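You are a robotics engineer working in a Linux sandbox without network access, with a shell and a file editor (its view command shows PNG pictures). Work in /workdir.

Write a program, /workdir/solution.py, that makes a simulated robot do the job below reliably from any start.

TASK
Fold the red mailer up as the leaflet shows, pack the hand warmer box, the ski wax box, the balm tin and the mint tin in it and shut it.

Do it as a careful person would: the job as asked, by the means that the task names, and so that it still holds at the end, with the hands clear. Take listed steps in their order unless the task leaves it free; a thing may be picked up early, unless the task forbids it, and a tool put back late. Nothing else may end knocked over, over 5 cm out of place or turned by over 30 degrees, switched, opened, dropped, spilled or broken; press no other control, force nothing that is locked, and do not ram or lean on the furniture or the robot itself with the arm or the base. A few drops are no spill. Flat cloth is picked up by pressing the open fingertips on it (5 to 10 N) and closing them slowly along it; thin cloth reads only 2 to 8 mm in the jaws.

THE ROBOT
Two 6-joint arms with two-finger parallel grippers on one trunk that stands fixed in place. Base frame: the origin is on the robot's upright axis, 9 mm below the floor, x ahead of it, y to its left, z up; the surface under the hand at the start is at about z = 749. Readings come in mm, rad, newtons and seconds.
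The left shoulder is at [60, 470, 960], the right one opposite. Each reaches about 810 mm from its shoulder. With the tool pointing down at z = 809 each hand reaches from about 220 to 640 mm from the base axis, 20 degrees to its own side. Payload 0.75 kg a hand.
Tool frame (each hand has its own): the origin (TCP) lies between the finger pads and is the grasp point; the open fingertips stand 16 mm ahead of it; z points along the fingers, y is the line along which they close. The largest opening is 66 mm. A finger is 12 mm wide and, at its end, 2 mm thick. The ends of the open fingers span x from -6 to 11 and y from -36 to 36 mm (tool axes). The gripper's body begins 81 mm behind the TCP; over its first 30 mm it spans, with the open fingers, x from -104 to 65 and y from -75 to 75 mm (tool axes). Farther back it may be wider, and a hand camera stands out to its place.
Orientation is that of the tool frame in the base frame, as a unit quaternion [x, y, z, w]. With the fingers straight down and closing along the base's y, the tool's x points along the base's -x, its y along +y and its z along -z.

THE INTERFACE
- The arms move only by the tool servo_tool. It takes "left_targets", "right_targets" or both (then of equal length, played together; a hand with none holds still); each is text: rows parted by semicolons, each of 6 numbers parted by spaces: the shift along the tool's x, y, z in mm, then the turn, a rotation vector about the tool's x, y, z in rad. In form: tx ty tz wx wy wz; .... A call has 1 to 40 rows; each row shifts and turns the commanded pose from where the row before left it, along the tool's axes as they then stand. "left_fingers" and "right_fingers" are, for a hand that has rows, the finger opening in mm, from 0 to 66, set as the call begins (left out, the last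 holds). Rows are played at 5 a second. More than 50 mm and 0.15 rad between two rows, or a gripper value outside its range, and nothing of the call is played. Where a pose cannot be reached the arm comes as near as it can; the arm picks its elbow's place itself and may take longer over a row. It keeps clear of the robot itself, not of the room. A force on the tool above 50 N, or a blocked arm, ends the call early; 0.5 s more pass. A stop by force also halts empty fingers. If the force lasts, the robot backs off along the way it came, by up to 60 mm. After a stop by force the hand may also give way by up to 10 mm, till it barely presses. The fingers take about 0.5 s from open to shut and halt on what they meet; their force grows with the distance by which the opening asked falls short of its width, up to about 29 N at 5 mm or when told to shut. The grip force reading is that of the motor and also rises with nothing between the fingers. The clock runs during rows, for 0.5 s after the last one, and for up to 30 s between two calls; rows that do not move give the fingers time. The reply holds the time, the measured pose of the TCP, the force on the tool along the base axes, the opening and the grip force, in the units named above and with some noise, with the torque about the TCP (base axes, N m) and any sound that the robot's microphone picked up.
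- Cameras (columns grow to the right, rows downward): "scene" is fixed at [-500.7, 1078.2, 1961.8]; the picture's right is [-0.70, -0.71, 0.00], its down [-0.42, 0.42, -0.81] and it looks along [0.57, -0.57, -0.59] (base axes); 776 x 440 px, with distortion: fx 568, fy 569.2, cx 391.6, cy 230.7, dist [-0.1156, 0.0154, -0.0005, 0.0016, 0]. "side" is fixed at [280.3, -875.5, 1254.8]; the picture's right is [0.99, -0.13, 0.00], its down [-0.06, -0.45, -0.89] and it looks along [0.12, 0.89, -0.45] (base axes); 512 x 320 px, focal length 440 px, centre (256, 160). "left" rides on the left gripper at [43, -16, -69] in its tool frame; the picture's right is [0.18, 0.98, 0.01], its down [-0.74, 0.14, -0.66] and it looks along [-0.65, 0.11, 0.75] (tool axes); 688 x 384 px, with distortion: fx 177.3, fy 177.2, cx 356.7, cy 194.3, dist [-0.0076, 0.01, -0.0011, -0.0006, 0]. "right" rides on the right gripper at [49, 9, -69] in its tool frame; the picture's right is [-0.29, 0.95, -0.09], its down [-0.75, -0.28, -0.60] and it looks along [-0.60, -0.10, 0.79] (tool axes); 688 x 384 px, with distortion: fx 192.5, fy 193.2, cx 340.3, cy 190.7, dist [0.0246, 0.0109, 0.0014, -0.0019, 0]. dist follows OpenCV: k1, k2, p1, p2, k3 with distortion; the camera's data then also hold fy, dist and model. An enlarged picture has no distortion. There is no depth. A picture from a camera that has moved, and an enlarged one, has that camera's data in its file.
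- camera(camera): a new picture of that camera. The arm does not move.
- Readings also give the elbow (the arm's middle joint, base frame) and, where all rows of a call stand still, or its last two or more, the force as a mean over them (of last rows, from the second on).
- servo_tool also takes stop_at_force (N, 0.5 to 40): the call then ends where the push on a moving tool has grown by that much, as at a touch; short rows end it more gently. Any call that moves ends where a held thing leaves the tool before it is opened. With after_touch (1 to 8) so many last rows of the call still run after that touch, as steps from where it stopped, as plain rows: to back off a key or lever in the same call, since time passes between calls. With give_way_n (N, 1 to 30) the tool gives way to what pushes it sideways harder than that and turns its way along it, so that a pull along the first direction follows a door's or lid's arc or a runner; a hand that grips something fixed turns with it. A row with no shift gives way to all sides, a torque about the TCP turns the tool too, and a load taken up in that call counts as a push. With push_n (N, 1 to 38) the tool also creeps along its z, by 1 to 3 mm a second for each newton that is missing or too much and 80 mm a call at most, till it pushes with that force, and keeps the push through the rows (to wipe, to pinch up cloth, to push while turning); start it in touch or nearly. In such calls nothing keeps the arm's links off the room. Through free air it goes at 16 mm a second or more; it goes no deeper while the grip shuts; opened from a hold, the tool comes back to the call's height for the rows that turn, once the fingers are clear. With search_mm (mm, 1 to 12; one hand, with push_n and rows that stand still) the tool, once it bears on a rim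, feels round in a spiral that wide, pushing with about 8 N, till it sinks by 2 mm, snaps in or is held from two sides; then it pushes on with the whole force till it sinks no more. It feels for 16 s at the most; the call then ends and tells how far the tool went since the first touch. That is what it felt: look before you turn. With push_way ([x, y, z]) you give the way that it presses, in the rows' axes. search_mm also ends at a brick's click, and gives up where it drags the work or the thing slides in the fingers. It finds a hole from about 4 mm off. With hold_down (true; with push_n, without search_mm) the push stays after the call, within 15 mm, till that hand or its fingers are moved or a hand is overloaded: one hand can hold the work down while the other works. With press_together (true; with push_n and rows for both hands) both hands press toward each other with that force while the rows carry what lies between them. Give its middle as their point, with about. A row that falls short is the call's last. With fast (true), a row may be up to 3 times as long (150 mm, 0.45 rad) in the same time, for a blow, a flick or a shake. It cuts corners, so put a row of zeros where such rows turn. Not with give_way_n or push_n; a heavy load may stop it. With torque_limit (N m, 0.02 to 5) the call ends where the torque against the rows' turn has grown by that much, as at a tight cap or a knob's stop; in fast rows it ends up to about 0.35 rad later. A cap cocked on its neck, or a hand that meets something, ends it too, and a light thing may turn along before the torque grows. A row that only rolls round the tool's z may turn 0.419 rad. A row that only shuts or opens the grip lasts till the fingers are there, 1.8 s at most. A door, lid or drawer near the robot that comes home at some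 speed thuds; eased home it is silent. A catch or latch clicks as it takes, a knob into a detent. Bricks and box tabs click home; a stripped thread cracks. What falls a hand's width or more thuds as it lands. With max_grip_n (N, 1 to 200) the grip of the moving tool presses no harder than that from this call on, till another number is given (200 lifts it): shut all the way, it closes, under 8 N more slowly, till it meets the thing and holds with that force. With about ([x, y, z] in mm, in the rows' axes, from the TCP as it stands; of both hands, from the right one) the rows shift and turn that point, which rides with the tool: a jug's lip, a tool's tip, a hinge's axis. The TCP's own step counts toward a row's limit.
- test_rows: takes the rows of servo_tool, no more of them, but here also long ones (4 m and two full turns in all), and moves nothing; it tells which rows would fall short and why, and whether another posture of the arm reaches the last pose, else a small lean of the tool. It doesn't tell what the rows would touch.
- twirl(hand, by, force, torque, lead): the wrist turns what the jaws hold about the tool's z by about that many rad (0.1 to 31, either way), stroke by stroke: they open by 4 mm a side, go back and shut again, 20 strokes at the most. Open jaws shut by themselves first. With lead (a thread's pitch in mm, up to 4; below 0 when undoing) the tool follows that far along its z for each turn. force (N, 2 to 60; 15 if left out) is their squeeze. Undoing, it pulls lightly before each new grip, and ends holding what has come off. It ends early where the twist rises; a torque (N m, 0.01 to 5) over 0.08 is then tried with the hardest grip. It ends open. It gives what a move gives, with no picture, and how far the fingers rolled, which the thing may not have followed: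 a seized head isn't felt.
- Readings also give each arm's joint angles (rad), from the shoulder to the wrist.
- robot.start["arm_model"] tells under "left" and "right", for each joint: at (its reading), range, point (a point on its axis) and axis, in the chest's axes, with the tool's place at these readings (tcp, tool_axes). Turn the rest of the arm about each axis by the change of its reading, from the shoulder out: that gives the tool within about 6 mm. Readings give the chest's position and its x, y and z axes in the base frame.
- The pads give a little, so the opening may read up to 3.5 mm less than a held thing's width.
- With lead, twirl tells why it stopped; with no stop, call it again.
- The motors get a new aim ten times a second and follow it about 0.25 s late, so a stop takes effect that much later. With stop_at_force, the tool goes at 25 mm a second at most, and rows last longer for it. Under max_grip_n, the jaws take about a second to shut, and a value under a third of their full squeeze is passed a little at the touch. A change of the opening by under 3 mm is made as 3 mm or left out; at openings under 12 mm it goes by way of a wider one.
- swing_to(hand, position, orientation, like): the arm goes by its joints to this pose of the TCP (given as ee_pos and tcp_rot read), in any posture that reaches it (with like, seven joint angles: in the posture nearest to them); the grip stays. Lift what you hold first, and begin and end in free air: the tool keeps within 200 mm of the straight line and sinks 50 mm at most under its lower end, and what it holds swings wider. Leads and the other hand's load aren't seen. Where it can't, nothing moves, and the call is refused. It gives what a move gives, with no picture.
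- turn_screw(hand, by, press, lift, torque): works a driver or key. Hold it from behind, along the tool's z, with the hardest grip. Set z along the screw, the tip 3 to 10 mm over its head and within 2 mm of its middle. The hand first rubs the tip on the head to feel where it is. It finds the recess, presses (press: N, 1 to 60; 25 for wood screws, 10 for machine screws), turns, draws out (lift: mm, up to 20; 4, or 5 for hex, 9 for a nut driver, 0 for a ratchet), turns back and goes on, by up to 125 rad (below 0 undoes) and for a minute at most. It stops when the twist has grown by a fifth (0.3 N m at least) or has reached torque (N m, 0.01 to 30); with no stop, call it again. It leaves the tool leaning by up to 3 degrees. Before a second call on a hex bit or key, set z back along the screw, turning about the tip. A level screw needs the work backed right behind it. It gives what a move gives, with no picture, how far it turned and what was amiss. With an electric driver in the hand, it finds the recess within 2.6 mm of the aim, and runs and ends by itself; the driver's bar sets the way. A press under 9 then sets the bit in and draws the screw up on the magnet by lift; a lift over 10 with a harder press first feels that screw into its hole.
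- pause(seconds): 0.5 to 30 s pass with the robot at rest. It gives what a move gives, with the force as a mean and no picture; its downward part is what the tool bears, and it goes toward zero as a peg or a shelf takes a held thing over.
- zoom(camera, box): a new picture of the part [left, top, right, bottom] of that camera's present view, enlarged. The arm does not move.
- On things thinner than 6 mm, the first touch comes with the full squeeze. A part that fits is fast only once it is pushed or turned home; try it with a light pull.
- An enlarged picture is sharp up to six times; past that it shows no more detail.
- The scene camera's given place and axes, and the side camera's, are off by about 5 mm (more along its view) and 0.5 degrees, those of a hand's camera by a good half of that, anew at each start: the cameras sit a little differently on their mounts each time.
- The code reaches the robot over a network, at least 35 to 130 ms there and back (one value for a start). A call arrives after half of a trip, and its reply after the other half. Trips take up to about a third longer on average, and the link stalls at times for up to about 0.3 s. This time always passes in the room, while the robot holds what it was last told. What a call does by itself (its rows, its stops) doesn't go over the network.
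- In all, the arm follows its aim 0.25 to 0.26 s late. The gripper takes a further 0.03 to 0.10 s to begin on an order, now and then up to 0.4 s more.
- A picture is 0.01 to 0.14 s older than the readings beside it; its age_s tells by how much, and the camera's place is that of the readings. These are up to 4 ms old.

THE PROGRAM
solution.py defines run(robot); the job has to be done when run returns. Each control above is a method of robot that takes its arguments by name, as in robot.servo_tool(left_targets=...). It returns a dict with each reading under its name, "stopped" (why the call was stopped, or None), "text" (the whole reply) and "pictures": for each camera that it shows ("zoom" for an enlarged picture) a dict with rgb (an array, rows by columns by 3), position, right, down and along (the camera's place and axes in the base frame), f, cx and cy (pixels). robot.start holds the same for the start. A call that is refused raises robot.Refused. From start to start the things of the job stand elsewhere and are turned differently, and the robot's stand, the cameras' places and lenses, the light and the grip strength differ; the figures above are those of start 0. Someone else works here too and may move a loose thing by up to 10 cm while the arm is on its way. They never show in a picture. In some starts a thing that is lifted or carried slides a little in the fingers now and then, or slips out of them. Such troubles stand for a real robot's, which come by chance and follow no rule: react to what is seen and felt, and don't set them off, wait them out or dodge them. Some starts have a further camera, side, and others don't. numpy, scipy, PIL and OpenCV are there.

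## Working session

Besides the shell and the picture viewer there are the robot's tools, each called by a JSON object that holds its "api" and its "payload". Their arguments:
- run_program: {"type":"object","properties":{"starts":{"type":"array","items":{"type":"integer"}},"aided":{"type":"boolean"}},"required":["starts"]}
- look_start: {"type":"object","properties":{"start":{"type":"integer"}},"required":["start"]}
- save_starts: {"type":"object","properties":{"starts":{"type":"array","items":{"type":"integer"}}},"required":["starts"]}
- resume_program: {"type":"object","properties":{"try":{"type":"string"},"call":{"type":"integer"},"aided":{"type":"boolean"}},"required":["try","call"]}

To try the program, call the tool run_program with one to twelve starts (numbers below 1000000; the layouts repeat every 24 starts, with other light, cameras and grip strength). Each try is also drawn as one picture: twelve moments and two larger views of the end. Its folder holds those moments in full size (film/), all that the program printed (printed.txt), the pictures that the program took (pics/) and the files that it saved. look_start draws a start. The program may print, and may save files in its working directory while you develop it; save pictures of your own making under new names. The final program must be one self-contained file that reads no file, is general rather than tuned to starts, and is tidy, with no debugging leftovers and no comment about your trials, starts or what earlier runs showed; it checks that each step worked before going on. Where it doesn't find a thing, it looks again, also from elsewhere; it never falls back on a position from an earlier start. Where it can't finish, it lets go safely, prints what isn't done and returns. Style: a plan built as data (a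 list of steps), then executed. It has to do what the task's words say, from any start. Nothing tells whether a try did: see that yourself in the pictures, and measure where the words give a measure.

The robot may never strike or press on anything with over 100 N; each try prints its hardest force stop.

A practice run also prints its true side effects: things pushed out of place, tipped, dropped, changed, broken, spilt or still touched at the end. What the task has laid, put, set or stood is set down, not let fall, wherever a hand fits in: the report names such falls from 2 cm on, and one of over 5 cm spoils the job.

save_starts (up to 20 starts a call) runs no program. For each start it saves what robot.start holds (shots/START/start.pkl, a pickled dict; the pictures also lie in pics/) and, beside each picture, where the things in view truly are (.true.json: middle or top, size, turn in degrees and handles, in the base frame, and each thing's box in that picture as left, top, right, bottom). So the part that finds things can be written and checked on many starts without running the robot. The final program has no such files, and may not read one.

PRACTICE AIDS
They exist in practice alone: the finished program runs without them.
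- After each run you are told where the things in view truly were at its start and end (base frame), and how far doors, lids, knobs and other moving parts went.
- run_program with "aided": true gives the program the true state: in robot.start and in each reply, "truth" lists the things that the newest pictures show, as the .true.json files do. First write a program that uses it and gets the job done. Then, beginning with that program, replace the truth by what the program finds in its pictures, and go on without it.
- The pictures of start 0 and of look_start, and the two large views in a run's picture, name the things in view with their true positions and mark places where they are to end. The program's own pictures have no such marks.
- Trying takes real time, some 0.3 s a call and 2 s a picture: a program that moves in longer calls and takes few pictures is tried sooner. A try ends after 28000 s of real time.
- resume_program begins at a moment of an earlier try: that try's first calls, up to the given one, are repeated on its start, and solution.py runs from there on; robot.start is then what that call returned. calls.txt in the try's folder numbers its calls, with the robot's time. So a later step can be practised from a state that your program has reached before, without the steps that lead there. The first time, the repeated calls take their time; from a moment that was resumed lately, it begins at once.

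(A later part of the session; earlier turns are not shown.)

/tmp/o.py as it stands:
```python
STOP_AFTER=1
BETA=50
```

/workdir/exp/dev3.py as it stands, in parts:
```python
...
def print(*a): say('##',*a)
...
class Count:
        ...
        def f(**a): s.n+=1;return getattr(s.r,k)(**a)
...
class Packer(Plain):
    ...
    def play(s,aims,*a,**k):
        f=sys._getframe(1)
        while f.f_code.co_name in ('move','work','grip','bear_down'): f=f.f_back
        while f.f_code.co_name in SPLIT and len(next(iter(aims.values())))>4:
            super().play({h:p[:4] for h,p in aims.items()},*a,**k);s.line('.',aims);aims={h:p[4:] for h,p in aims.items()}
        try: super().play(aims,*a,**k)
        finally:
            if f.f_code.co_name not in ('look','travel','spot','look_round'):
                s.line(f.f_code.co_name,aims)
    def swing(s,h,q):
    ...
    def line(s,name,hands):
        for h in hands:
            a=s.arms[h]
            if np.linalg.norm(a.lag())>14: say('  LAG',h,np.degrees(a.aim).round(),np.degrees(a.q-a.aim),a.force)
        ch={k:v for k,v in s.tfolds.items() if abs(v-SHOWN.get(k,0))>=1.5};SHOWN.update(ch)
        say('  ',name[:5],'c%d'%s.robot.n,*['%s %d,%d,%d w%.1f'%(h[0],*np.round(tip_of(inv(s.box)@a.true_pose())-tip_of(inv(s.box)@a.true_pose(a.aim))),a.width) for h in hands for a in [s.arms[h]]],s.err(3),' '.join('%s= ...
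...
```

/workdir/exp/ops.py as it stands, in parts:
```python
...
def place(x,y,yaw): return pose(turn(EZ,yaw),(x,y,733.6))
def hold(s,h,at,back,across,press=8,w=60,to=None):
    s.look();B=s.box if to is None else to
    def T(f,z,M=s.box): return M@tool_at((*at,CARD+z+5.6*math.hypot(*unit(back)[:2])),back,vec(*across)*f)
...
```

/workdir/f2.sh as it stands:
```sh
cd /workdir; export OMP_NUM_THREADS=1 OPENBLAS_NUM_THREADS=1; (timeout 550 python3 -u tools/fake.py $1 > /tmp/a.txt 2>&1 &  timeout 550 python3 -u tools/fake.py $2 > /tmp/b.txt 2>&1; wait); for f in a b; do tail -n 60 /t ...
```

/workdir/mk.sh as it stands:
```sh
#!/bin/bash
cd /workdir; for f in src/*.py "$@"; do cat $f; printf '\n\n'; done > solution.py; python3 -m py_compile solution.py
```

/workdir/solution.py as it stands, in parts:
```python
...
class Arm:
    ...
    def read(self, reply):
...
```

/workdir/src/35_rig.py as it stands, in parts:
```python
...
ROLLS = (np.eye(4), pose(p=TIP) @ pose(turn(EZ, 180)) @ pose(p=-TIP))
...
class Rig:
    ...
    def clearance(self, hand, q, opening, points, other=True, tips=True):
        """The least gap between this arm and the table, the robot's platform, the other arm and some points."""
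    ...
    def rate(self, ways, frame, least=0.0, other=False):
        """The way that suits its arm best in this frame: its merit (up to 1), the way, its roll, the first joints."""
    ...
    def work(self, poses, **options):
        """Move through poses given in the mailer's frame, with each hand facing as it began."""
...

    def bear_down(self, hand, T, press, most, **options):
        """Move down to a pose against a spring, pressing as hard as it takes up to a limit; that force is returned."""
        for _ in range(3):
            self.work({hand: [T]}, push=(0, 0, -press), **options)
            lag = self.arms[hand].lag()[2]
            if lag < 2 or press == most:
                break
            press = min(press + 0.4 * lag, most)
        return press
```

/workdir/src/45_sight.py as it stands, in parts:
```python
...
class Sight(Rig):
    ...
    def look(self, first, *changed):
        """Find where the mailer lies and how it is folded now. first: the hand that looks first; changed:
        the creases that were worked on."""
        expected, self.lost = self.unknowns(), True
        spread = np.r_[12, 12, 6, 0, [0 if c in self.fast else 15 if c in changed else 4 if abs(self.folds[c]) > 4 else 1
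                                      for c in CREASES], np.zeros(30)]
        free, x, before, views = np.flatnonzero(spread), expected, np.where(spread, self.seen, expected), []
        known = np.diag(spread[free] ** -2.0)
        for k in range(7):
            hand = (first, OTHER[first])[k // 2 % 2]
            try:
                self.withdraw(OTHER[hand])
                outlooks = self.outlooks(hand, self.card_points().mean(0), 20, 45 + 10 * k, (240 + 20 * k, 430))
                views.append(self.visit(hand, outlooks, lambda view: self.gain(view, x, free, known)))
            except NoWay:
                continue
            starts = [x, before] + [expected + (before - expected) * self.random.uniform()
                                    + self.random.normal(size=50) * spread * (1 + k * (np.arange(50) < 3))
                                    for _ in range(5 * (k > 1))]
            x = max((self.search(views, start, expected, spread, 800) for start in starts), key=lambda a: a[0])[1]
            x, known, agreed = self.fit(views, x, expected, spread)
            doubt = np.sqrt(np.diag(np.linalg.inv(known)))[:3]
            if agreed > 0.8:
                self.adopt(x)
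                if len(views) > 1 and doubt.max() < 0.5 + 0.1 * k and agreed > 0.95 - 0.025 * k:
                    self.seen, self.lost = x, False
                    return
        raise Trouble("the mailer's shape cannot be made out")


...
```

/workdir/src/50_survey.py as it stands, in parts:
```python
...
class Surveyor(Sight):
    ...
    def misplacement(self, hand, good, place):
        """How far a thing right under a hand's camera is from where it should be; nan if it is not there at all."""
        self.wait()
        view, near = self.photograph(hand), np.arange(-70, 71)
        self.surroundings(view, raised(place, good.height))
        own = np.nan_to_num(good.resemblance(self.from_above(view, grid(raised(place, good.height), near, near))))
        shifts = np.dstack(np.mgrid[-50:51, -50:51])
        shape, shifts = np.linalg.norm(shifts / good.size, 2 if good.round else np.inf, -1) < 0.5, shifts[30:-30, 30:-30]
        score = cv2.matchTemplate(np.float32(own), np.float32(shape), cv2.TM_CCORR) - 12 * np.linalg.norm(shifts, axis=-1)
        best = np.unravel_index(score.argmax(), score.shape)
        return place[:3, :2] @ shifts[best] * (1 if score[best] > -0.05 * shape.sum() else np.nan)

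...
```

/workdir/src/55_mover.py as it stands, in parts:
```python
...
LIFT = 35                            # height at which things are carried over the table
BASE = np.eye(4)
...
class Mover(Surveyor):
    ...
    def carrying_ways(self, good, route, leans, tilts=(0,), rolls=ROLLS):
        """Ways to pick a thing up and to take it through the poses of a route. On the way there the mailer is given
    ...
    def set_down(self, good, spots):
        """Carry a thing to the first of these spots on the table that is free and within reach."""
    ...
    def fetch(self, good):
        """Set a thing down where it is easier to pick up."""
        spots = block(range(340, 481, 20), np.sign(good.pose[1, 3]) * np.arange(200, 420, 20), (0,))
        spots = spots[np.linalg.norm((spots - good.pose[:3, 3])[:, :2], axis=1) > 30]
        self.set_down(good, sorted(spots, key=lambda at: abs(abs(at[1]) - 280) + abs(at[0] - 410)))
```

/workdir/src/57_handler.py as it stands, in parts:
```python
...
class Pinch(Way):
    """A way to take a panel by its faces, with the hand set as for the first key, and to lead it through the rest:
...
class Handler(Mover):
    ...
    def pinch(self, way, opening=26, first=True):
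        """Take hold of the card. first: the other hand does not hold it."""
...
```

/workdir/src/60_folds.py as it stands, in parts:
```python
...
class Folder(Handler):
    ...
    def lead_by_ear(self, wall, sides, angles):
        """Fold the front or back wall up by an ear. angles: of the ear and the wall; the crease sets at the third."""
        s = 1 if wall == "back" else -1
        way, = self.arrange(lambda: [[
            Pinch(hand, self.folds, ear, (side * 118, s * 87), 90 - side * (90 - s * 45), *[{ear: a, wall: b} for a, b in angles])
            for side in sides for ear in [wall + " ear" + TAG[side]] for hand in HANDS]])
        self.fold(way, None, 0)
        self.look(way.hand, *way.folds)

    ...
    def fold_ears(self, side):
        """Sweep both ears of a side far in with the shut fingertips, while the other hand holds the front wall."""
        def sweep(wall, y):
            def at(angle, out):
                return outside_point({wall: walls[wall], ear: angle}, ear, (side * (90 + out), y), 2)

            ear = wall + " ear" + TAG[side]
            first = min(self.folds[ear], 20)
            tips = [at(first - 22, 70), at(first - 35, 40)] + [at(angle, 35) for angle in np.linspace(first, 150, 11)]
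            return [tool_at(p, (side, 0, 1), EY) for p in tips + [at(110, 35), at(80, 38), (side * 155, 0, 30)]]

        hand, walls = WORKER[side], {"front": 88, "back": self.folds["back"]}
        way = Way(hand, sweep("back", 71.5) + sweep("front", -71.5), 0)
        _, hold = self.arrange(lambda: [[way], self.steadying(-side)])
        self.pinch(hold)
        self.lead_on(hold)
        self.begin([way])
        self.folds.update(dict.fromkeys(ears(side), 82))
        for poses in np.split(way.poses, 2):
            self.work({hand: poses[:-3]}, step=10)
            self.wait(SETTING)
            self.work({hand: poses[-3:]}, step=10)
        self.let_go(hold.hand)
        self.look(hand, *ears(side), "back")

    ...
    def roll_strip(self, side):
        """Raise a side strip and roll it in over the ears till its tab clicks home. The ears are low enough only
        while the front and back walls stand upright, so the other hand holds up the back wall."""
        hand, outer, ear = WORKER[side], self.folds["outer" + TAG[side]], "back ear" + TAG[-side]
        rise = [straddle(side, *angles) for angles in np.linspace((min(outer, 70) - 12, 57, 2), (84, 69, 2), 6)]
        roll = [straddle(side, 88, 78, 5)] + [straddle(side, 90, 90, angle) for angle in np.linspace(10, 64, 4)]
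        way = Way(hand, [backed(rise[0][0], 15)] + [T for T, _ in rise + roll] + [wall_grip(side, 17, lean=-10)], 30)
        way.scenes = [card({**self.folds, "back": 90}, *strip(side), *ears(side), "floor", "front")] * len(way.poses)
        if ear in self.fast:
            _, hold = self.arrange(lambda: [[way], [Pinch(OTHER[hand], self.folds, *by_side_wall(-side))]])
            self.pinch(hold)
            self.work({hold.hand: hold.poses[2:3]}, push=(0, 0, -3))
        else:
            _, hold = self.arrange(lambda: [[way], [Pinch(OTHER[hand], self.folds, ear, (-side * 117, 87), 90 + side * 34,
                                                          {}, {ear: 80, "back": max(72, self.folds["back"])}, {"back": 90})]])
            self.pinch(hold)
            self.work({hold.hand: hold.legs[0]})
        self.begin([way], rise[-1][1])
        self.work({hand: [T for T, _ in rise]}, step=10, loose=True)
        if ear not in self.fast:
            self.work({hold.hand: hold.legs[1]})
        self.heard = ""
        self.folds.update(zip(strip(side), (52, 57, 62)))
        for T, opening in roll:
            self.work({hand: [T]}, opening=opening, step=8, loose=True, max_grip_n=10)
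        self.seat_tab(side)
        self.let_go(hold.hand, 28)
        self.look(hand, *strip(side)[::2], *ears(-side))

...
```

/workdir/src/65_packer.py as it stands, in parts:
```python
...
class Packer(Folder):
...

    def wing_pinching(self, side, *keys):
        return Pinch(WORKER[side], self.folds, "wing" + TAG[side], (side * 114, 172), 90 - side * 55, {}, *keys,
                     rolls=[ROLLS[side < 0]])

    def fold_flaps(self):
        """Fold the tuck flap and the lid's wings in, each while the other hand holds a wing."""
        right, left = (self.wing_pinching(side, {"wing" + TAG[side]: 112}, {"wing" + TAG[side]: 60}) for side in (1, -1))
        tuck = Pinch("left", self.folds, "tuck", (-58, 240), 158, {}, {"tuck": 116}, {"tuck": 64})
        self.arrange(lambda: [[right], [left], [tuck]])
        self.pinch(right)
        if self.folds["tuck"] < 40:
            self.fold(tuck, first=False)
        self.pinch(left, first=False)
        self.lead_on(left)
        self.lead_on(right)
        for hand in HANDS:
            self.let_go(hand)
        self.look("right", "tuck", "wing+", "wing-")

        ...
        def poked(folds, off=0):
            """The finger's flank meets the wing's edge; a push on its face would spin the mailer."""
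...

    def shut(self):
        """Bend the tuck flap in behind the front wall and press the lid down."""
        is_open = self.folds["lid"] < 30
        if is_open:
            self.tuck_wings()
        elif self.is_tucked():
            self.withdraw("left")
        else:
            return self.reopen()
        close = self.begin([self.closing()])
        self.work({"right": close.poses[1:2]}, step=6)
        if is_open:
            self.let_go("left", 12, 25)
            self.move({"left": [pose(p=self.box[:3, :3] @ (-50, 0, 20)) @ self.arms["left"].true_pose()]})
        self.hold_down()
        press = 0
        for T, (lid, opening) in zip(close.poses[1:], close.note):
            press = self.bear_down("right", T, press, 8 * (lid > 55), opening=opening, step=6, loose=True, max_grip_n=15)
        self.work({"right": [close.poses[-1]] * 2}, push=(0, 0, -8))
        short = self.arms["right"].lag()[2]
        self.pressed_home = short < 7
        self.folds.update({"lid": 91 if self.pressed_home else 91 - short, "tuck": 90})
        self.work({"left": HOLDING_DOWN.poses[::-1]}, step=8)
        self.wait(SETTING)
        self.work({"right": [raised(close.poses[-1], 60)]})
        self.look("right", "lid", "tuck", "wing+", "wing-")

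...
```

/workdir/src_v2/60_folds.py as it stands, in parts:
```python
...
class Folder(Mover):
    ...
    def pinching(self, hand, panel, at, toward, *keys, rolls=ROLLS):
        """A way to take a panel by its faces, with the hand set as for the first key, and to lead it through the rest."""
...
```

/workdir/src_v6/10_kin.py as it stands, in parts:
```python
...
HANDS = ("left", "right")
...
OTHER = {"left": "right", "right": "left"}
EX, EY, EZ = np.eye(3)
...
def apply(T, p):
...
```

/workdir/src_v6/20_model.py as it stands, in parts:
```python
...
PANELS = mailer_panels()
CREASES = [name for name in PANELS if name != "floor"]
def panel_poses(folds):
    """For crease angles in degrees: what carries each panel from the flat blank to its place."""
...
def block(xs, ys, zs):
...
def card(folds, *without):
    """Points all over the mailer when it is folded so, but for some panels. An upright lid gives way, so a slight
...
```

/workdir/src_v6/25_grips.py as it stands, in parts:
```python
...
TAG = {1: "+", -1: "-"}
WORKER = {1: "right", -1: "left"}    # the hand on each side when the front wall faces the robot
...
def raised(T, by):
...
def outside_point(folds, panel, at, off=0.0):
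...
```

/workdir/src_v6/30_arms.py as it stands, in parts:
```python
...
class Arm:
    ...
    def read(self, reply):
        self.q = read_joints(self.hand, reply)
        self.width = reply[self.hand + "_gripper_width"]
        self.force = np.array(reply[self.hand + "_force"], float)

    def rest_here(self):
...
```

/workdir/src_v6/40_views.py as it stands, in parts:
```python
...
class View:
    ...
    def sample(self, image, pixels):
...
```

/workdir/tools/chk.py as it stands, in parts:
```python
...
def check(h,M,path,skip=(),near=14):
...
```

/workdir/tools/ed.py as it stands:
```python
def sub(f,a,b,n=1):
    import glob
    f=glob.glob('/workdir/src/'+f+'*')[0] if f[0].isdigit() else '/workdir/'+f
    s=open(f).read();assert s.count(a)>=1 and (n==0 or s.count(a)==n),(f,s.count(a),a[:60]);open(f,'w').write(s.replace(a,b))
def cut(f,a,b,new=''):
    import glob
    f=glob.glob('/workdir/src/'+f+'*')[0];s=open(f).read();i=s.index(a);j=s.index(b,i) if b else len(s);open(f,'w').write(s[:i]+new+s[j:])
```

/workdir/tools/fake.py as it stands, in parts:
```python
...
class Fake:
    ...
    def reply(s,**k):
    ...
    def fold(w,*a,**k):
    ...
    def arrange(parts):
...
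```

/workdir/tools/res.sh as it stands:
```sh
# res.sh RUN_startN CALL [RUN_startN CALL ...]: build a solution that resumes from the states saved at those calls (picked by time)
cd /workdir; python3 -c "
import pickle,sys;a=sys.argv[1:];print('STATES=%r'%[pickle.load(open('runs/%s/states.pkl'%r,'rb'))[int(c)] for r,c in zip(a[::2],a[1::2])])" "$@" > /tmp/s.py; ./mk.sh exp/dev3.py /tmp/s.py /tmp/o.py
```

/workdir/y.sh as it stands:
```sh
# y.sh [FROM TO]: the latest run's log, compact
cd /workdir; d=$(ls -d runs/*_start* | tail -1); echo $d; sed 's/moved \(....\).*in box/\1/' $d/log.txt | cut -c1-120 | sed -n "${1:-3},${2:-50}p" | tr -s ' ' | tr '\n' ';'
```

```bash
cd /workdir && grep -n bear_down src/*; python3 - <<'E'
import sys;sys.path.insert(0,'tools')
from ed import *
cut('35','\n    def bear_down',None)
sub('65','''        press = 0
        for T, (lid, opening) in zip(close.poses[1:], close.note):
            press = self.bear_down("right", T, press, 8 * (lid > 55), opening=opening, step=6, loose=True, max_grip_n=15)
''','''        self.lower_lid(close)
''')
sub('65','''    def shut(self):''','''    def lower_lid(self, close):
        """Where the lid stays behind, press harder; where that does not help, the tuck flap stands on the front wall
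        and is squeezed farther in."""
        press = squeeze = 0
        for T, (lid, opening) in zip(close.poses[1:], close.note):
            for attempt in range(4):
                self.work({"right": [T]}, push=(0, 0, -press), opening=opening - squeeze * (lid < 70), step=6,
                          loose=True, max_grip_n=15)
                lag = self.arms["right"].lag()[2]
                if lid < 55 or lag < 2 + attempt:
                    break
                press, squeeze = min(press + 0.4 * lag, 8), max(squeeze, 4 * min(attempt, 2))

    def shut(self):''')
sub('exp/dev3.py',"s.line(f.f_code.co_name,aims)","s.line(f.f_code.co_name,HANDS if f.f_code.co_name=='lower_lid' else aims)")
E
tools/res.sh 083_start29 869 083_start23 831
```

```text
src/35_rig.py:240:    def bear_down(self, hand, T, press, most, **options):
src/65_packer.py:156:            press = self.bear_down("right", T, press, 8 * (lid > 55), opening=opening, step=6, loose=True, max_grip_n=15)
```

{"api": "resume_program", "payload": {"try": "083_start29", "call": 868, "aided": true}}

```text
start 29: the program ran to its end; ended at 1578 s after 54 calls; force stops 0; side effects: none; picture: runs/088_start29/film.png
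truly, at the start (base frame, mm): red mailer middle [324.0, 19.0, 746.0], turned -79.0 degrees; hand warmer box middle [589.0, -208.0, 752.0], turned -122.0 degrees; red mailer inside top [328.0, 20.0, 747.0], turned -79.0 degrees; ski wax box middle [378.0, 308.0, 753.0], turned -149.0 degrees; balm tin middle [228.0, 253.0, 753.0], turned 87.0 degrees; mint tin middle [310.0, -273.0, 752.0], turned 116.0 degrees; red mailer left back ear middle [381.0, 145.0, 746.0], turned to 0.0 degrees (shut 90.0, open 0.0); red mailer left inner wall middle [289.0, 202.0, 746.0], turned to -0.0 degrees (shut 90.0, open 0.0); red mailer left wall top middle [295.0, 171.0, 746.0], turned to -0.0 degrees (shut 90.0, open 0.0); red mailer left outer wall middle [301.0, 140.0, 746.0], turned to -0.0 degrees (shut 90.0, open 0.0); red mailer left lid wing middle [462.0, 150.0, 746.0], turned to 0.0 degrees (shut 90.0, open 0.0); red mailer left front ear middle [225.0, 115.0, 746.0], turned to -0.0 degrees (shut 90.0, open 0.0); red mailer back wall middle [403.0, 34.0, 746.0], turned to -0.0 degrees (shut 90.0, open 0.0); red mailer right front ear middle [267.0, -106.0, 746.0], turned to -0.0 degrees (shut 90.0, open 0.0); red mailer lid middle [481.0, 49.0, 746.0], turned to -0.0 degrees (shut 90.0, open 0.0); red mailer right outer wall middle [347.0, -101.0, 746.0], turned to -0.0 degrees (shut 90.0, open 0.0)
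truly, at the end (base frame, mm): red mailer middle [463.0, -54.0, 746.0], turned -108.0 degrees; hand warmer box middle [476.0, -28.0, 755.0], turned -18.0 degrees; red mailer inside top [467.0, -55.0, 747.0], turned -108.0 degrees; ski wax box middle [462.0, -91.0, 756.0], turned -18.0 degrees; balm tin middle [475.0, -31.0, 772.0], turned -174.0 degrees; mint tin middle [455.0, -90.0, 773.0], turned 162.0 degrees; red mailer right wall top middle [436.0, -140.0, 804.0], turned to 91.3 degrees (shut 90.0, open 0.0); red mailer right outer wall middle [435.0, -143.0, 775.0], turned to 89.5 degrees (shut 90.0, open 0.0); leaflet middle [655.0, 332.0, 877.0], turned -72.0 degrees; red mailer right inner wall middle [437.0, -136.0, 775.0], turned to 88.0 degrees (shut 90.0, open 0.0); red mailer right lid wing middle [439.0, -133.0, 780.0], turned to 88.9 degrees (shut 90.0, open 0.0); red mailer lid middle [464.0, -54.0, 801.0], turned to 91.4 degrees (shut 90.0, open 0.0)
truly, parts that move: red mailer left back ear turns from 90 (shut) to 0 (open) degrees: 0 at the start, 0 to 0 on the way, 0 at the end; red mailer left inner wall turns from 90 (shut) to 0 (open) degrees: -0 at the start, -0 to 88.6 on the way, 84.4 at the end; red mailer left wall top turns from 90 (shut) to 0 (open) degrees: -0 at the start, -0 to 95 on the way, 94.9 at the end; red mailer left outer wall turns from 90 (shut) to 0 (open) degrees: -0 at the start, -0 to 89.5 on the way, 89.5 at the end; red mailer left lid wing turns from 90 (shut) to 0 (open) degrees: 0 at the start, 0 to 92.8 on the way, 88.9 at the end; red mailer left front ear turns from 90 (shut) to 0 (open) degrees: -0 at the start, -0 to -0 on the way, -0 at the end; red mailer back wall turns from 90 (shut) to 0 (open) degrees: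 -0 at the start, -0 to 91.3 on the way, 91.3 at the end; red mailer right front ear turns from 90 (shut) to 0 (open) degrees: -0 at the start, -0 to -0 on the way, -0 at the end
```

```bash
cd /workdir && ./y.sh 3 60 | tr ';' '\n' | grep -v '^ \(hand\|ski\|balm\|mint\)' | tr '\n' ';'
```

```text
runs/088_start29; pinch c879 l 0,1,-1 w1.9 ; tuck_ c880 r 0,-1,0 w0.0 ; tuck_ c882 l 1,4,6 w1.9 r 1,1,-2 w0.0 d-1,-7,0 tilt3 lid=38 w+=94 w-=92; tuck_ c883 r -2,-1,1 w0.0 d-2,-6,0 tilt3 w+=87; shut c887 r 2,3,3 w60.9 tuck=64; let_g c888 l 1,3,4 w12.1 lid=40 w-=88; let_g c889 l 0,1,-1 w11.9 ; shut c890 l 0,2,2 w11.9 ; hold_ c895 l 0,1,2 w0.0 ; hold_ c896 l 0,3,1 w0.0 t-=95 i-=84; lower c897 l 0,3,1 w0.0 r 1,0,2 w60.9 ; lower c898 l 1,2,1 w0.0 r 0,-1,2 w58.0 lid=44 tuck=68; lower c899 l 1,2,1 w0.0 r -2,-3,4 w50.3 tuck=88; lower c900 l 1,2,1 w0.0 r -3,-3,5 w42.7 lid=47 tuck=102; lower c901 l 1,2,0 w0.0 r -3,-5,4 w34.3 d1,-6,-1 lid=53 tuck=112; lower c902 l 1,2,0 w0.0 r -3,-5,5 w34.7 d1,-7,-2 lid=60 tuck=110; lower c903 l 1,2,0 w0.0 r -2,-7,0 w35.0 d0,-8,-2 lid=63 tuck=107; lower c904 l 1,2,0 w0.0 r -2,-4,-1 w36.6 d0,-9,-2 lid=69 w+=88; lower c905 l 1,2,0 w0.0 r -2,0,1 w38.6 d0,-9,-2 lid=73 tuck=102; lower c906 l 2,2,0 w0.0 r -1,0,0 w38.8 d0,-9,-2 lid=76; lower c907 l 3,2,0 w0.0 r 1,2,-1 w60.0 d0,-9,-2 lid=80 tuck=98; lower c908 l 3,2,0 w0.0 r 1,2,0 w60.0 d0,-9,-2 lid=85 tuck=95; lower c909 l 3,2,0 w0.0 r 0,2,0 w59.8 d0,-9,-2 lid=91 tuck=89; shut c910 r 1,3,0 w60.2 d0,-9,-2 ; shut c911 l 0,0,-2 w0.0 d0,-9,-2 ; shut c913 r 1,2,-3 w59.8 d-3,-7,-2 ;# shut c922 t1575 v1:2 cpu1 (465 -51 -108) d0,0,0 lid=92 tuck=90 w+=90 t-=90/95 w-=92/89;## The mailer is folded, packed and shut.;
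```

```bash
cd /workdir && cp -r src src_v7 && ./mk.sh && sed -n 1,60p src/10_kin.py; python3 - <<'E'
import ast,re,collections
s=open('/workdir/solution.py').read();t=ast.parse(s)
words=collections.Counter(re.findall(r'[A-Za-z_]\w*',re.sub(r'(?s)""".*?"""|#[^\n]*','',s)))
for n in ast.walk(t):
    names=[]
    if isinstance(n,(ast.FunctionDef,ast.ClassDef)): names=[n.name]
    elif isinstance(n,ast.Name) and isinstance(n.ctx,ast.Store): names=[n.id]
    elif isinstance(n,ast.Attribute) and isinstance(n.ctx,ast.Store): names=[n.attr]
    elif isinstance(n,ast.alias): names=[n.asname or n.name]
    for k in names:
        if words[k]<2: print('unused',k,n.lineno)
loads={n.attr for n in ast.walk(t) if isinstance(n,ast.Attribute) and isinstance(n.ctx,ast.Load)}
print({n.attr for n in ast.walk(t) if isinstance(n,ast.Attribute) and isinstance(n.ctx,ast.Store)}-loads)
for f in ast.walk(t):
    if isinstance(f,ast.FunctionDef):
        L={n.id for n in ast.walk(f) if isinstance(n,ast.Name) and isinstance(n.ctx,ast.Load)}
        u=({n.id for n in ast.walk(f) if isinstance(n,ast.Name) and isinstance(n.ctx,ast.Store)}|{a.arg for a in f.args.args})-L-{'_'}
        if u: print(f.name,u)
print(len(s.split('\n')),collections.Counter(len(l)//5*5 for l in s.split('\n') if len(l)>120))
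E
```

```text
import collections
import contextlib
import copy
import functools
import itertools
import math
import re

import cv2
import numpy as np
from scipy.spatial import ConvexHull, cKDTree
from scipy.spatial.distance import cdist
from scipy.spatial.transform import Rotation

HANDS = ("left", "right")
SIDE = {"left": 1.0, "right": -1.0}
OTHER = {"left": "right", "right": "left"}
EX, EY, EZ = np.eye(3)
NOTHING = np.zeros((0, 3))


# ---------------------------------------------------------------- poses

def vec(*a):
    return np.array(a, float)


def unit(v):
    v = np.asarray(v, float)
    return v / np.linalg.norm(v)


def rot(w):
    """Rotation matrix of a rotation vector."""
    return cv2.Rodrigues(np.asarray(w, float))[0]


def rotvec(R):
    return Rotation.from_matrix(R).as_rotvec()


def turn(axis, degrees):
    return rot(unit(axis) * math.radians(degrees))


def pose(R=None, p=(0, 0, 0)):
    T = np.eye(4)
    if R is not None:
        T[:3, :3] = R
    T[:3, 3] = p
    return T


def inv(T):
    return pose(T[:3, :3].T, -T[:3, :3].T @ T[:3, 3])


def apply(T, p):
    return np.asarray(p, float) @ T[:3, :3].T + T[:3, 3]

unused run 2053
{'force'}
sample {'self'}
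2074 Counter({120: 13, 125: 4, 130: 3})
```

```bash
cd /workdir && grep -n '.\{121,\}' src/*; sed -n 60,125p src/10_kin.py; grep -n -A6 'def sample' src/40_views.py; grep -n 'force' exp/dev3.py | cut -c1-60
```

```text
src/35_rig.py:108:        """The shortest row of postures that was found to take an arm to these joint angles through free air; or None."""
src/35_rig.py:222:                            merit = min(merit, (self.clearance(way.hand, at, way.opening, points, other, False) + 5) / 10)
src/45_sight.py:256:        spread = np.r_[12, 12, 6, 0, [0 if c in self.fast else 15 if c in changed else 4 if abs(self.folds[c]) > 4 else 1
src/50_survey.py:136:            self.stand = apply(foot, np.vstack([board + 0.5 * board[:, 2:] * EX, block(range(0, 220, 10), (-10,), (3,))]))
src/50_survey.py:172:        score = cv2.GaussianBlur(alike, (0, 0), 7) - cv2.blur(alike, (81, 81)) - cv2.filter2D(foreign, -1, ring / ring.sum())
src/50_survey.py:226:        shape, shifts = np.linalg.norm(shifts / good.size, 2 if good.round else np.inf, -1) < 0.5, shifts[30:-30, 30:-30]
src/50_survey.py:227:        score = cv2.matchTemplate(np.float32(own), np.float32(shape), cv2.TM_CCORR) - 12 * np.linalg.norm(shifts, axis=-1)
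src/55_mover.py:80:            way = self.rate(self.carrying_ways(good, [raised(place, LIFT), raised(place, 10), place], (0, 21, 35, 45), tilts),
src/55_mover.py:92:        self.set_down(good, sorted(spots, key=lambda at: abs(abs(at[1]) - 410) + 0.3 * abs(at[0] - 420) + 2 * max(0, 330 - at[0])))
src/57_handler.py:93:        around = card(self.folds, *[c for c, T in panel_poses(self.folds).items() if T[2, 2] > 0.98], flap, PANELS[flap][0])
src/57_handler.py:145:        by_front = [("front", (x, -91), skew - 90, {"front": max(50, front)}) for x in (30, -30) for skew in (0, 35, -35)]
src/60_folds.py:14:            Pinch(hand, self.folds, ear, (side * 118, s * 87), 90 - side * (90 - s * 45), *[{ear: a, wall: b} for a, b in angles])
src/60_folds.py:54:        return [Pinch(WORKER[side], self.folds, "front", (side * 50, -85), -90 + side * 25, {}, {"front": 88}, route=route)]
src/60_folds.py:128:            _, hold = self.arrange(lambda: [[way], [Pinch(OTHER[hand], self.folds, ear, (-side * 117, 87), 90 + side * 34,
src/60_folds.py:129:                                                          {}, {ear: 80, "back": max(72, self.folds["back"])}, {"back": 90})]])
src/60_folds.py:145:        """Squeeze a rolled wall at its foot, rock it and let it go, till its tab is heard to click; then press it home."""
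src/65_packer.py:62:        right, left = (self.wing_pinching(side, {"wing" + TAG[side]: 112}, {"wing" + TAG[side]: 60}) for side in (1, -1))
src/65_packer.py:83:            on_tuck, on_lid = outside_point(folds, "tuck", (-40, 208.5 + out)), outside_point(folds, "lid", (-40, 175.5))
src/65_packer.py:110:            pins = [Pinch("left", self.folds, "wing-", (-121, 177), toward, *keys, rolls=ROLLS[1:]) for toward in (122, 126, 130)]
src/65_packer.py:112:            pokes = [poked({**self.folds, "wing+": self.folds["wing+"] - 15}, 12), *map(poked, between), poked(between[-1], 40)]


def blend(A, B, s):
    return pose(A[:3, :3] @ rot(s * rotvec(A[:3, :3].T @ B[:3, :3])), A[:3, 3] + s * (B[:3, 3] - A[:3, 3]))


def heading(T):
    return math.degrees(math.atan2(T[1, 0], T[0, 0]))


def wrap(a):
    return (a + math.pi) % (2 * math.pi) - math.pi


# ---------------------------------------------------------------- arm kinematics
# Joint angles here are those of the right arm; the left arm reads three of them with the other sign.

UPPER_ARM, FOREARM, WRIST_TO_TCP = (59.55, 300.0), 300.0, 199.8
JOINT_LOW = vec(-3.05, -1.81, 0.035, -3.05, -1.83, -3.05)
JOINT_HIGH = vec(3.05, 1.22, 3.10, 3.05, 2.19, 3.05)


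def shoulder(hand):
    return vec(60, 470 * SIDE[hand], 960)


def read_joints(hand, reply):
    q = np.array(reply[hand + "_joint angles"], float)[[0, 1, 3, 4, 5, 6]]
    s = -SIDE[hand]
    return q * vec(s, 1, 1, s, 1, s)


def links(hand, q):
    """The frames of the six joints and, last, of the tool."""
    offsets = ((0, 0, 0), (0, 0, 0), (UPPER_ARM[0], 0, UPPER_ARM[1]), (0, 0, 200), (0, 0, FOREARM - 200), (0, 0, 0))
    T, out = pose(p=shoulder(hand)), []
    for axis, angle, offset in zip((EZ, EY, EY, EZ, EY, EZ), q, offsets):
        T = T @ pose(rot(axis * angle), offset)
        out.append(T)
    return out + [T @ pose(p=(0, 0, WRIST_TO_TCP))]


def forward(hand, q):
    return links(hand, q)[-1]


def flipped(q):
    """The other posture of the wrist for the same pose."""
    return q * vec(1, 1, 1, 1, -1, 1) + vec(0, 0, 0, math.pi, 0, math.pi)


def joints_for(hand, T, near=None):
    """Joint angles for a tool pose (elbow up; wrist bent down, or as near) and the reach to spare in mm."""
    w = T[:3, 3] - WRIST_TO_TCP * T[:3, 2] - shoulder(hand)
    a, b, d = math.hypot(*UPPER_ARM), FOREARM, np.linalg.norm(w)
    spare, d = a + b - d, min(max(d, 30.0), a + b - 1e-3)
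    slope = math.atan2(math.hypot(w[0], w[1]), w[2])
    upper = slope - math.acos((a * a + d * d - b * b) / (2 * a * d))
    fore = slope + math.acos((b * b + d * d - a * a) / (2 * b * d))
    q0, q1 = math.atan2(w[1], w[0]), upper - math.atan2(*UPPER_ARM)
    M = (rot(EZ * q0) @ rot(EY * fore)).T @ T[:3, :3]
    q = vec(q0, q1, fore - q1, math.atan2(M[1, 2], M[0, 2]), math.acos(np.clip(M[2, 2], -1, 1)),
            math.atan2(M[2, 1], -M[2, 0]))
    if near is not None:
        q = min((near + wrap(a - near) for a in (q, flipped(q))), key=lambda a: np.abs(a - near).sum())
    return q, spare
59:    def sample(self, image, pixels):
60-        shape = pixels.shape[:-1]
61-        pixels = np.clip(pixels, -9, 9999).astype(np.float32).reshape(len(pixels), -1, 2)
62-        return cv2.remap(image, pixels, None, cv2.INTER_LINEAR).reshape(shape + image.shape[2:])
63-
64-    def hide(self, corners, margin=4):
65-        """Mark what a convex body covers."""
89:        if np.linalg.norm(a.lag())>9 and sys._getframe(1)
93:            if np.linalg.norm(a.lag())>14: say('  LAG',h,
105:    if STATE: robot.start['pictures']={h:robot.camera(ca
```

```bash
cd /workdir && python3 - <<'E'
import sys;sys.path.insert(0,'tools')
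from ed import *
sub('10','import collections\n','''"""Folds the red mailer, packs four things in it and shuts it.

The plan at the end of this file is a list of steps, each with a move and a check. The hands' cameras are fitted to a
model of the mailer; that gives the arms' errors first, and after each move the mailer's place and its creases' angles.
A move is made only where both arms have room for it; elsewhere the mailer is first slid to a better place.
"""
import collections
''')
sub('30','''        self.force = np.array(reply[self.hand + "_force"], float)\n''','')
sub('exp/dev3.py','a.force',"s.last.get(h+'_force')",2)
sub('40','    def sample(self, image, pixels):','    @staticmethod\n    def sample(image, pixels):')
sub('35','''The shortest row of postures that was found to take an arm to these joint angles through free air; or None.''','''A short row of postures that takes an arm to these joint angles through free air; or None.''')
sub('35','''                            merit = min(merit, (self.clearance(way.hand, at, way.opening, points, other, False) + 5) / 10)''','''                            gap = self.clearance(way.hand, at, way.opening, points, other, False)
                            merit = min(merit, (gap + 5) / 10)''')
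cut('45','        spread = np.r_[12, 12, 6, 0, [0 if','        free, x, before','''        slack = [0 if c in self.fast else 15 if c in changed else 4 if abs(self.folds[c]) > 4 else 1 for c in CREASES]
        spread = np.r_[12, 12, 6, 0, slack, np.zeros(30)]
''')
sub('50','''            self.stand = apply(foot, np.vstack([board + 0.5 * board[:, 2:] * EX, block(range(0, 220, 10), (-10,), (3,))]))''','''            rail = block(range(0, 220, 10), (-10,), (3,))
            self.stand = apply(foot, np.vstack([board + 0.5 * board[:, 2:] * EX, rail]))''')
sub('50','''cv2.blur(alike, (81, 81)) - cv2.filter2D''','''cv2.blur(alike, (81, 81))
        score -= cv2.filter2D''')
cut('50','        shape, shifts = np','        best = np.unravel','''        shape = np.float32(np.linalg.norm(shifts / good.size, 2 if good.round else np.inf, -1) < 0.5)
        shifts = shifts[30:-30, 30:-30]
        score = cv2.matchTemplate(np.float32(own), shape, cv2.TM_CCORR) - 12 * np.linalg.norm(shifts, axis=-1)
''')
cut('55','            way = self.rate(self.carrying_ways(good, [raised','            if way:','''            route = [raised(place, LIFT), raised(place, 10), place]
            way = self.rate(self.carrying_ways(good, route, (0, 21, 35, 45), tilts), BASE, 0.1)[1]
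''')
sub('55','''        self.set_down(good, sorted(spots, key=lambda at: abs(abs(at[1]) - 410) + 0.3 * abs(at[0] - 420) + 2 * max(0, 330 - at[0])))''','''        x, y, _ = abs(spots).T
        self.set_down(good, spots[np.argsort(abs(y - 410) + 0.3 * abs(x - 420) + 2 * np.maximum(0, 330 - x))])''')
sub('55','''        self.set_down(good, sorted(spots, key=lambda at: abs(abs(at[1]) - 280) + abs(at[0] - 410)))''','''        x, y, _ = abs(spots).T
        self.set_down(good, spots[np.argsort(abs(y - 280) + abs(x - 410))])''')
sub('57','''        around = card(self.folds, *[c for c, T in panel_poses(self.folds).items() if T[2, 2] > 0.98], flap, PANELS[flap][0])''','''        level = [panel for panel, T in panel_poses(self.folds).items() if T[2, 2] > 0.98]
        around = card(self.folds, *level, flap, PANELS[flap][0])''')
sub('57','''{"front": max(50, front)}) for x in (30, -30) for skew''','''{"front": max(50, front)})
                    for x in (30, -30) for skew''')
cut('60','        s = 1 if wall == "back" else -1\n','        self.fold(way, None, 0)','''        def pinching(hand, side):
            ear, s = wall + " ear" + TAG[side], 1 if wall == "back" else -1
            keys = [{ear: a, wall: b} for a, b in angles]
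            return Pinch(hand, self.folds, ear, (side * 118, s * 87), 90 - side * (90 - s * 45), *keys)

        way, = self.arrange(lambda: [[pinching(hand, side) for side in sides for hand in HANDS]])
''')
sub('60','''        return [Pinch(WORKER[side], self.folds, "front", (side * 50, -85), -90 + side * 25, {}, {"front": 88}, route=route)]''','''        keys = {}, {"front": 88}
        return [Pinch(WORKER[side], self.folds, "front", (side * 50, -85), -90 + side * 25, *keys, route=route)]''')
cut('60','            _, hold = self.arrange(lambda: [[way], [Pinch(OTHER[hand], self.folds, ear,','            self.pinch(hold)\n            self.work({hold.hand: hold.legs[0]})','''            _, hold = self.arrange(lambda: [[way], [by_ear()]])
''')
sub('60','''        hand, outer, ear = WORKER[side], self.folds''','''        def by_ear():
            keys = {}, {ear: 80, "back": max(72, self.folds["back"])}, {"back": 90}
            return Pinch(OTHER[hand], self.folds, ear, (-side * 117, 87), 90 + side * 34, *keys)

        hand, outer, ear = WORKER[side], self.folds''')
sub('60','till its tab is heard to click; then press it home','till its tab clicks; then press it home')
cut('65','    def wing_pinching','    def fold_flaps')
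sub('65','''        right, left = (self.wing_pinching(side, {"wing" + TAG[side]: 112}, {"wing" + TAG[side]: 60}) for side in (1, -1))
''','''        def by_wing(side):
            wing = "wing" + TAG[side]
            return Pinch(WORKER[side], self.folds, wing, (side * 114, 172), 90 - side * 55, {}, {wing: 112}, {wing: 60},
                         rolls=[ROLLS[side < 0]])

        right, left = by_wing(1), by_wing(-1)
''')
sub('65','''            on_tuck, on_lid = outside_point(folds, "tuck", (-40, 208.5 + out)), outside_point(folds, "lid", (-40, 175.5))''','''            on_tuck = outside_point(folds, "tuck", (-40, 208.5 + out))
            on_lid = outside_point(folds, "lid", (-40, 175.5))''')
sub('65','''rolls=ROLLS[1:]) for toward in (122''','''rolls=ROLLS[1:])
                    for toward in (122''')
sub('65','''            pokes = [poked({**self.folds, "wing+": self.folds["wing+"] - 15}, 12), *map''','''            behind = poked({**self.folds, "wing+": self.folds["wing+"] - 15}, 12)
            pokes = [behind, *map''')
E
grep -n '.\{121,\}' src/*; echo "STOP_AFTER=7" > /tmp/o.py; ./mk.sh exp/dev3.py /tmp/o.py; ./f2.sh 7 16 | tr ';' '\n' | grep -v 'ok t=' ; tail -qn2 /tmp/a.txt /tmp/b.txt
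```

```text
[array([ 420., -410.]), array([380., 382.]), array([ 520., -410.]), array([480., 410.])]
   crank front ear- left
   shift [410. -39.] -113
   shift [425. -17.] -109
   shift [377. -70.] -92
 leg r ['front'] -92[8.]     crank back ear+ right
   shift [383. -40.] -111
   shift [393. -26.] -96
   shift [403. -26.] -82
   shift [391. -18.] -100
   shift [454. -64.] -111

[array([335., 385.]), array([ 420., -410.]), array([ 520., -410.]), array([460., 410.])]
   crank front ear+ right
   shift [405. -57.] -66
   shift [405. -96.] -135
   crank back ear+ right
   shift [378. -50.] -111
   shift [395. -21.] -95
   shift [391. -18.] -85
   shift [407. -13.] -82
   shift [397. -19.] -100
   shift [413. -19.] -102

   shift [454. -64.] -111
 leg r [] -111[ 9.  9. 10. 10.]  shut [] ok t=815 cpu=6
   shift [413. -19.] -102
 leg r [] -102[ 3.  9. 10. 10.]  shut [] ok t=807 cpu=6
```

{"api": "run_program", "payload": {"starts": [37,38,39,40,41,45,46,49,52,56], "aided": true}}

```text
start 37: the program ran to its end; ended at 1798 s after 1017 calls; force stops 0; side effects: none; picture: runs/089_start37/film.png
truly, at the start (base frame, mm): red mailer middle [399.0, 8.0, 745.0], turned 43.0 degrees; hand warmer box middle [297.0, -314.0, 752.0], turned 112.0 degrees; red mailer inside top [396.0, 11.0, 747.0], turned 43.0 degrees; ski wax box middle [517.0, -161.0, 753.0], turned 125.0 degrees; balm tin middle [326.0, 296.0, 753.0], turned -17.0 degrees; mint tin middle [264.0, 383.0, 753.0], turned -67.0 degrees; red mailer left outer wall middle [310.0, -75.0, 745.0], turned to -0.0 degrees (shut 90.0, open 0.0); red mailer left wall top middle [286.0, -98.0, 745.0], turned to -0.0 degrees (shut 90.0, open 0.0); red mailer left inner wall middle [263.0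, -119.0, 745.0], turned to -0.0 degrees (shut 90.0, open 0.0); red mailer left back ear middle [263.0, -11.0, 745.0], turned to 0.0 degrees (shut 90.0, open 0.0); red mailer left front ear middle [371.0, -126.0, 745.0], turned to -0.0 degrees (shut 90.0, open 0.0); red mailer left lid wing middle [214.0, 54.0, 745.0], turned to 0.0 degrees (shut 90.0, open 0.0); red mailer back wall middle [344.0, 67.0, 745.0], turned to -0.0 degrees (shut 90.0, open 0.0); red mailer front wall middle [454.0, -50.0, 745.0], turned to 0.0 degrees (shut 90.0, open 0.0); red mailer lid middle [290.0, 125.0, 745.0], turned to -0.0 degrees (shut 90.0, open 0.0); red mailer right lid wing middle [365.0, 195.0, 745.0], turned to 0.0 degrees (shut 90.0, open 0.0)
truly, at the end (base frame, mm): red mailer middle [453.0, -74.0, 745.0], turned -113.0 degrees; hand warmer box middle [470.0, -50.0, 755.0], turned 158.0 degrees; red mailer inside top [457.0, -76.0, 747.0], turned -113.0 degrees; ski wax box middle [448.0, -105.0, 756.0], turned 156.0 degrees; balm tin middle [471.0, -47.0, 773.0], turned 3.0 degrees; mint tin middle [446.0, -98.0, 775.0], turned 155.0 degrees; leaflet middle [609.0, 425.0, 876.0], turned -60.0 degrees; red mailer right wall top middle [418.0, -157.0, 804.0], turned to 85.1 degrees (shut 90.0, open 0.0); red mailer right outer wall middle [417.0, -160.0, 774.0], turned to 89.5 degrees (shut 90.0, open 0.0); red mailer right back ear middle [444.0, -168.0, 772.0], turned to 89.5 degrees (shut 90.0, open 0.0); red mailer right inner wall middle [420.0, -154.0, 776.0], turned to 94.1 degrees (shut 90.0, open 0.0); red mailer right lid wing middle [422.0, -151.0, 780.0], turned to 88.9 degrees (shut 90.0, open 0.0); red mailer right front ear middle [391.0, -146.0, 773.0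], turned to 89.4 degrees (shut 90.0, open 0.0); red mailer lid middle [453.0, -74.0, 801.0], turned to 91.4 degrees (shut 90.0, open 0.0); red mailer back wall middle [500.0, -94.0, 774.0], turned to 91.3 degrees (shut 90.0, open 0.0); red mailer tuck flap middle [408.0, -55.0, 773.0], turned to 88.2 degrees (shut 90.0, open 0.0)
truly, parts that move: red mailer left outer wall turns from 90 (shut) to 0 (open) degrees: -0 at the start, -0 to 90.5 on the way, 89.6 at the end; red mailer left wall top turns from 90 (shut) to 0 (open) degrees: -0 at the start, -0 to 99.6 on the way, 91.1 at the end; red mailer left inner wall turns from 90 (shut) to 0 (open) degrees: -0 at the start, -0 to 109.3 on the way, 89.4 at the end; red mailer left back ear turns from 90 (shut) to 0 (open) degrees: 0 at the start, 0 to 133.8 on the way, 89.5 at the end; red mailer left front ear turns from 90 (shut) to 0 (open) degrees: -0 at the start, -20.1 to 145.7 on the way, 89.4 at the end; red mailer left lid wing turns from 90 (shut) to 0 (open) degrees: 0 at the start, 0 to 110.3 on the way, 87.7 at the end; red mailer back wall turns from 90 (shut) to 0 (open) degrees: -0 at the start, -0.2 to 136.4 on the way, 91.3 at the end; red mailer front wall turns from 90 (shut) to 0 (open) degrees: 0 at the start, 0 to 145.2 on the way, 89.1 at the end

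start 38: the program ran to its end; ended at 1601 s after 891 calls; force stops 0; side effects: none; picture: runs/089_start38/film.png
truly, at the start (base frame, mm): red mailer middle [357.0, 6.0, 735.0], turned -93.0 degrees; hand warmer box middle [453.0, -316.0, 741.0], turned -24.0 degrees; red mailer inside top [361.0, 6.0, 736.0], turned -93.0 degrees; ski wax box middle [340.0, -300.0, 742.0], turned 87.0 degrees; balm tin middle [326.0, 293.0, 742.0], turned -116.0 degrees; mint tin middle [445.0, 304.0, 742.0], turned -64.0 degrees; red mailer right inner wall middle [348.0, -180.0, 735.0], turned to -0.0 degrees (shut 90.0, open 0.0); red mailer left outer wall middle [363.0, 128.0, 735.0], turned to -0.0 degrees (shut 90.0, open 0.0); red mailer right wall top middle [350.0, -149.0, 735.0], turned to -0.0 degrees (shut 90.0, open 0.0); red mailer left front ear middle [283.0, 122.0, 735.0], turned to -0.0 degrees (shut 90.0, open 0.0); red mailer left wall top middle [364.0, 161.0, 735.0], turned to -0.0 degrees (shut 90.0, open 0.0); red mailer right outer wall middle [351.0, -116.0, 735.0], turned to -0.0 degrees (shut 90.0, open 0.0); red mailer left inner wall middle [366.0, 192.0, 735.0], turned to -0.0 degrees (shut 90.0, open 0.0); red mailer right back ear middle [431.0, -110.0, 735.0], turned to 0.0 degrees (shut 90.0, open 0.0); red mailer left back ear middle [441.0, 115.0, 735.0], turned to 0.0 degrees (shut 90.0, open 0.0); red mailer front wall middle [277.0, 10.0, 735.0], turned to 0.0 degrees (shut 90.0, open 0.0)
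truly, at the end (base frame, mm): red mailer middle [445.0, -57.0, 735.0], turned -109.0 degrees; hand warmer box middle [464.0, -33.0, 744.0], turned 161.0 degrees; red mailer inside top [449.0, -59.0, 736.0], turned -109.0 degrees; ski wax box middle [444.0, -93.0, 745.0], turned 161.0 degrees; balm tin middle [462.0, -30.0, 761.0], turned 97.0 degrees; mint tin middle [442.0, -87.0, 763.0], turned -19.0 degrees; red mailer right wall top middle [416.0, -143.0, 793.0], turned to 80.8 degrees (shut 90.0, open 0.0); red mailer right outer wall middle [415.0, -146.0, 764.0], turned to 89.6 degrees (shut 90.0, open 0.0); red mailer right inner wall middle [417.0, -139.0, 766.0], turned to 98.4 degrees (shut 90.0, open 0.0); red mailer right front ear middle [388.0, -133.0, 763.0], turned to 89.4 degrees (shut 90.0, open 0.0); red mailer right back ear middle [443.0, -152.0, 762.0], turned to 89.5 degrees (shut 90.0, open 0.0); red mailer right lid wing middle [419.0, -135.0, 769.0], turned to 88.9 degrees (shut 90.0, open 0.0); red mailer lid middle [446.0, -57.0, 790.0], turned to 91.4 degrees (shut 90.0, open 0.0); red mailer back wall middle [493.0, -74.0, 764.0], turned to 91.3 degrees (shut 90.0, open 0.0); red mailer front wall middle [396.0, -40.0, 763.0], turned to 89.1 degrees (shut 90.0, open 0.0); red mailer tuck flap middle [399.0, -41.0, 763.0], turned to 88.2 degrees (shut 90.0, open 0.0)
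truly, parts that move: red mailer right inner wall turns from 90 (shut) to 0 (open) degrees: -0 at the start, -0 to 108.8 on the way, 98.4 at the end; red mailer left outer wall turns from 90 (shut) to 0 (open) degrees: -0 at the start, -1.2 to 90.4 on the way, 89.5 at the end; red mailer right wall top turns from 90 (shut) to 0 (open) degrees: -0 at the start, -0 to 98.3 on the way, 80.8 at the end; red mailer left front ear turns from 90 (shut) to 0 (open) degrees: -0 at the start, -21.3 to 159.3 on the way, 89.4 at the end; red mailer left wall top turns from 90 (shut) to 0 (open) degrees: -0 at the start, -0 to 101 on the way, 94.9 at the end; red mailer right outer wall turns from 90 (shut) to 0 (open) degrees: -0 at the start, -0 to 90.6 on the way, 89.6 at the end; red mailer left inner wall turns from 90 (shut) to 0 (open) degrees: -0 at the start, -0 to 108.8 on the way, 84.4 at the end; red mailer right back ear turns from 90 (shut) to 0 (open) degrees: 0 at the start, -1 to 134 on the way, 89.5 at the end

start 39: the program ran to its end; ended at 1602 s after 890 calls; force stops 0; side effects: none; picture: runs/089_start39/film.png
truly, at the start (base frame, mm): red mailer middle [325.0, -63.0, 736.0], turned -113.0 degrees; hand warmer box middle [367.0, -431.0, 743.0], turned -36.0 degrees; red mailer inside top [328.0, -64.0, 737.0], turned -113.0 degrees; ski wax box middle [307.0, 280.0, 744.0], turned -142.0 degrees; balm tin middle [231.0, 129.0, 743.0], turned 82.0 degrees; mint tin middle [435.0, -314.0, 742.0], turned 136.0 degrees; red mailer left outer wall middle [374.0, 50.0, 736.0], turned to -0.0 degrees (shut 90.0, open 0.0); red mailer left wall top middle [387.0, 79.0, 736.0], turned to -0.0 degrees (shut 90.0, open 0.0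); red mailer left front ear middle [297.0, 72.0, 736.0], turned to -0.0 degrees (shut 90.0, open 0.0); red mailer left inner wall middle [399.0, 108.0, 736.0], turned to -0.0 degrees (shut 90.0, open 0.0); red mailer left back ear middle [442.0, 9.0, 736.0], turned to 0.0 degrees (shut 90.0, open 0.0); red mailer right back ear middle [353.0, -197.0, 736.0], turned to 0.0 degrees (shut 90.0, open 0.0); red mailer right wall top middle [263.0, -205.0, 736.0], turned to -0.0 degrees (shut 90.0, open 0.0); red mailer front wall middle [251.0, -31.0, 736.0], turned to 0.0 degrees (shut 90.0, open 0.0); red mailer right outer wall middle [276.0, -175.0, 736.0], turned to -0.0 degrees (shut 90.0, open 0.0); red mailer right inner wall middle [251.0, -234.0, 736.0], turned to -0.0 degrees (shut 90.0, open 0.0)
truly, at the end (base frame, mm): red mailer middle [403.0, 0.0, 736.0], turned -89.0 degrees; hand warmer box middle [403.0, 32.0, 746.0], turned 0.0 degrees; red mailer inside top [407.0, 0.0, 737.0], turned -89.0 degrees; ski wax box middle [403.0, -31.0, 747.0], turned 179.0 degrees; balm tin middle [408.0, 25.0, 763.0], turned -154.0 degrees; mint tin middle [402.0, -33.0, 765.0], turned -1.0 degrees; red mailer left wall top middle [401.0, 90.0, 794.0], turned to 94.8 degrees (shut 90.0, open 0.0); leaflet middle [629.0, 233.0, 867.0], turned -78.0 degrees; red mailer right wall top middle [404.0, -90.0, 794.0], turned to 89.2 degrees (shut 90.0, open 0.0); red mailer left front ear middle [372.0, 90.0, 764.0], turned to 89.4 degrees (shut 90.0, open 0.0); red mailer left outer wall middle [401.0, 94.0, 765.0], turned to 89.5 degrees (shut 90.0, open 0.0); red mailer left inner wall middle [402.0, 87.0, 765.0], turned to 84.5 degrees (shut 90.0, open 0.0); red mailer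 right front ear middle [375.0, -90.0, 764.0], turned to 89.4 degrees (shut 90.0, open 0.0); red mailer left back ear middle [430.0, 91.0, 763.0], turned to 89.5 degrees (shut 90.0, open 0.0); red mailer right outer wall middle [404.0, -93.0, 765.0], turned to 89.5 degrees (shut 90.0, open 0.0); red mailer right lid wing middle [403.0, -82.0, 776.0], turned to 88.8 degrees (shut 90.0, open 0.0)
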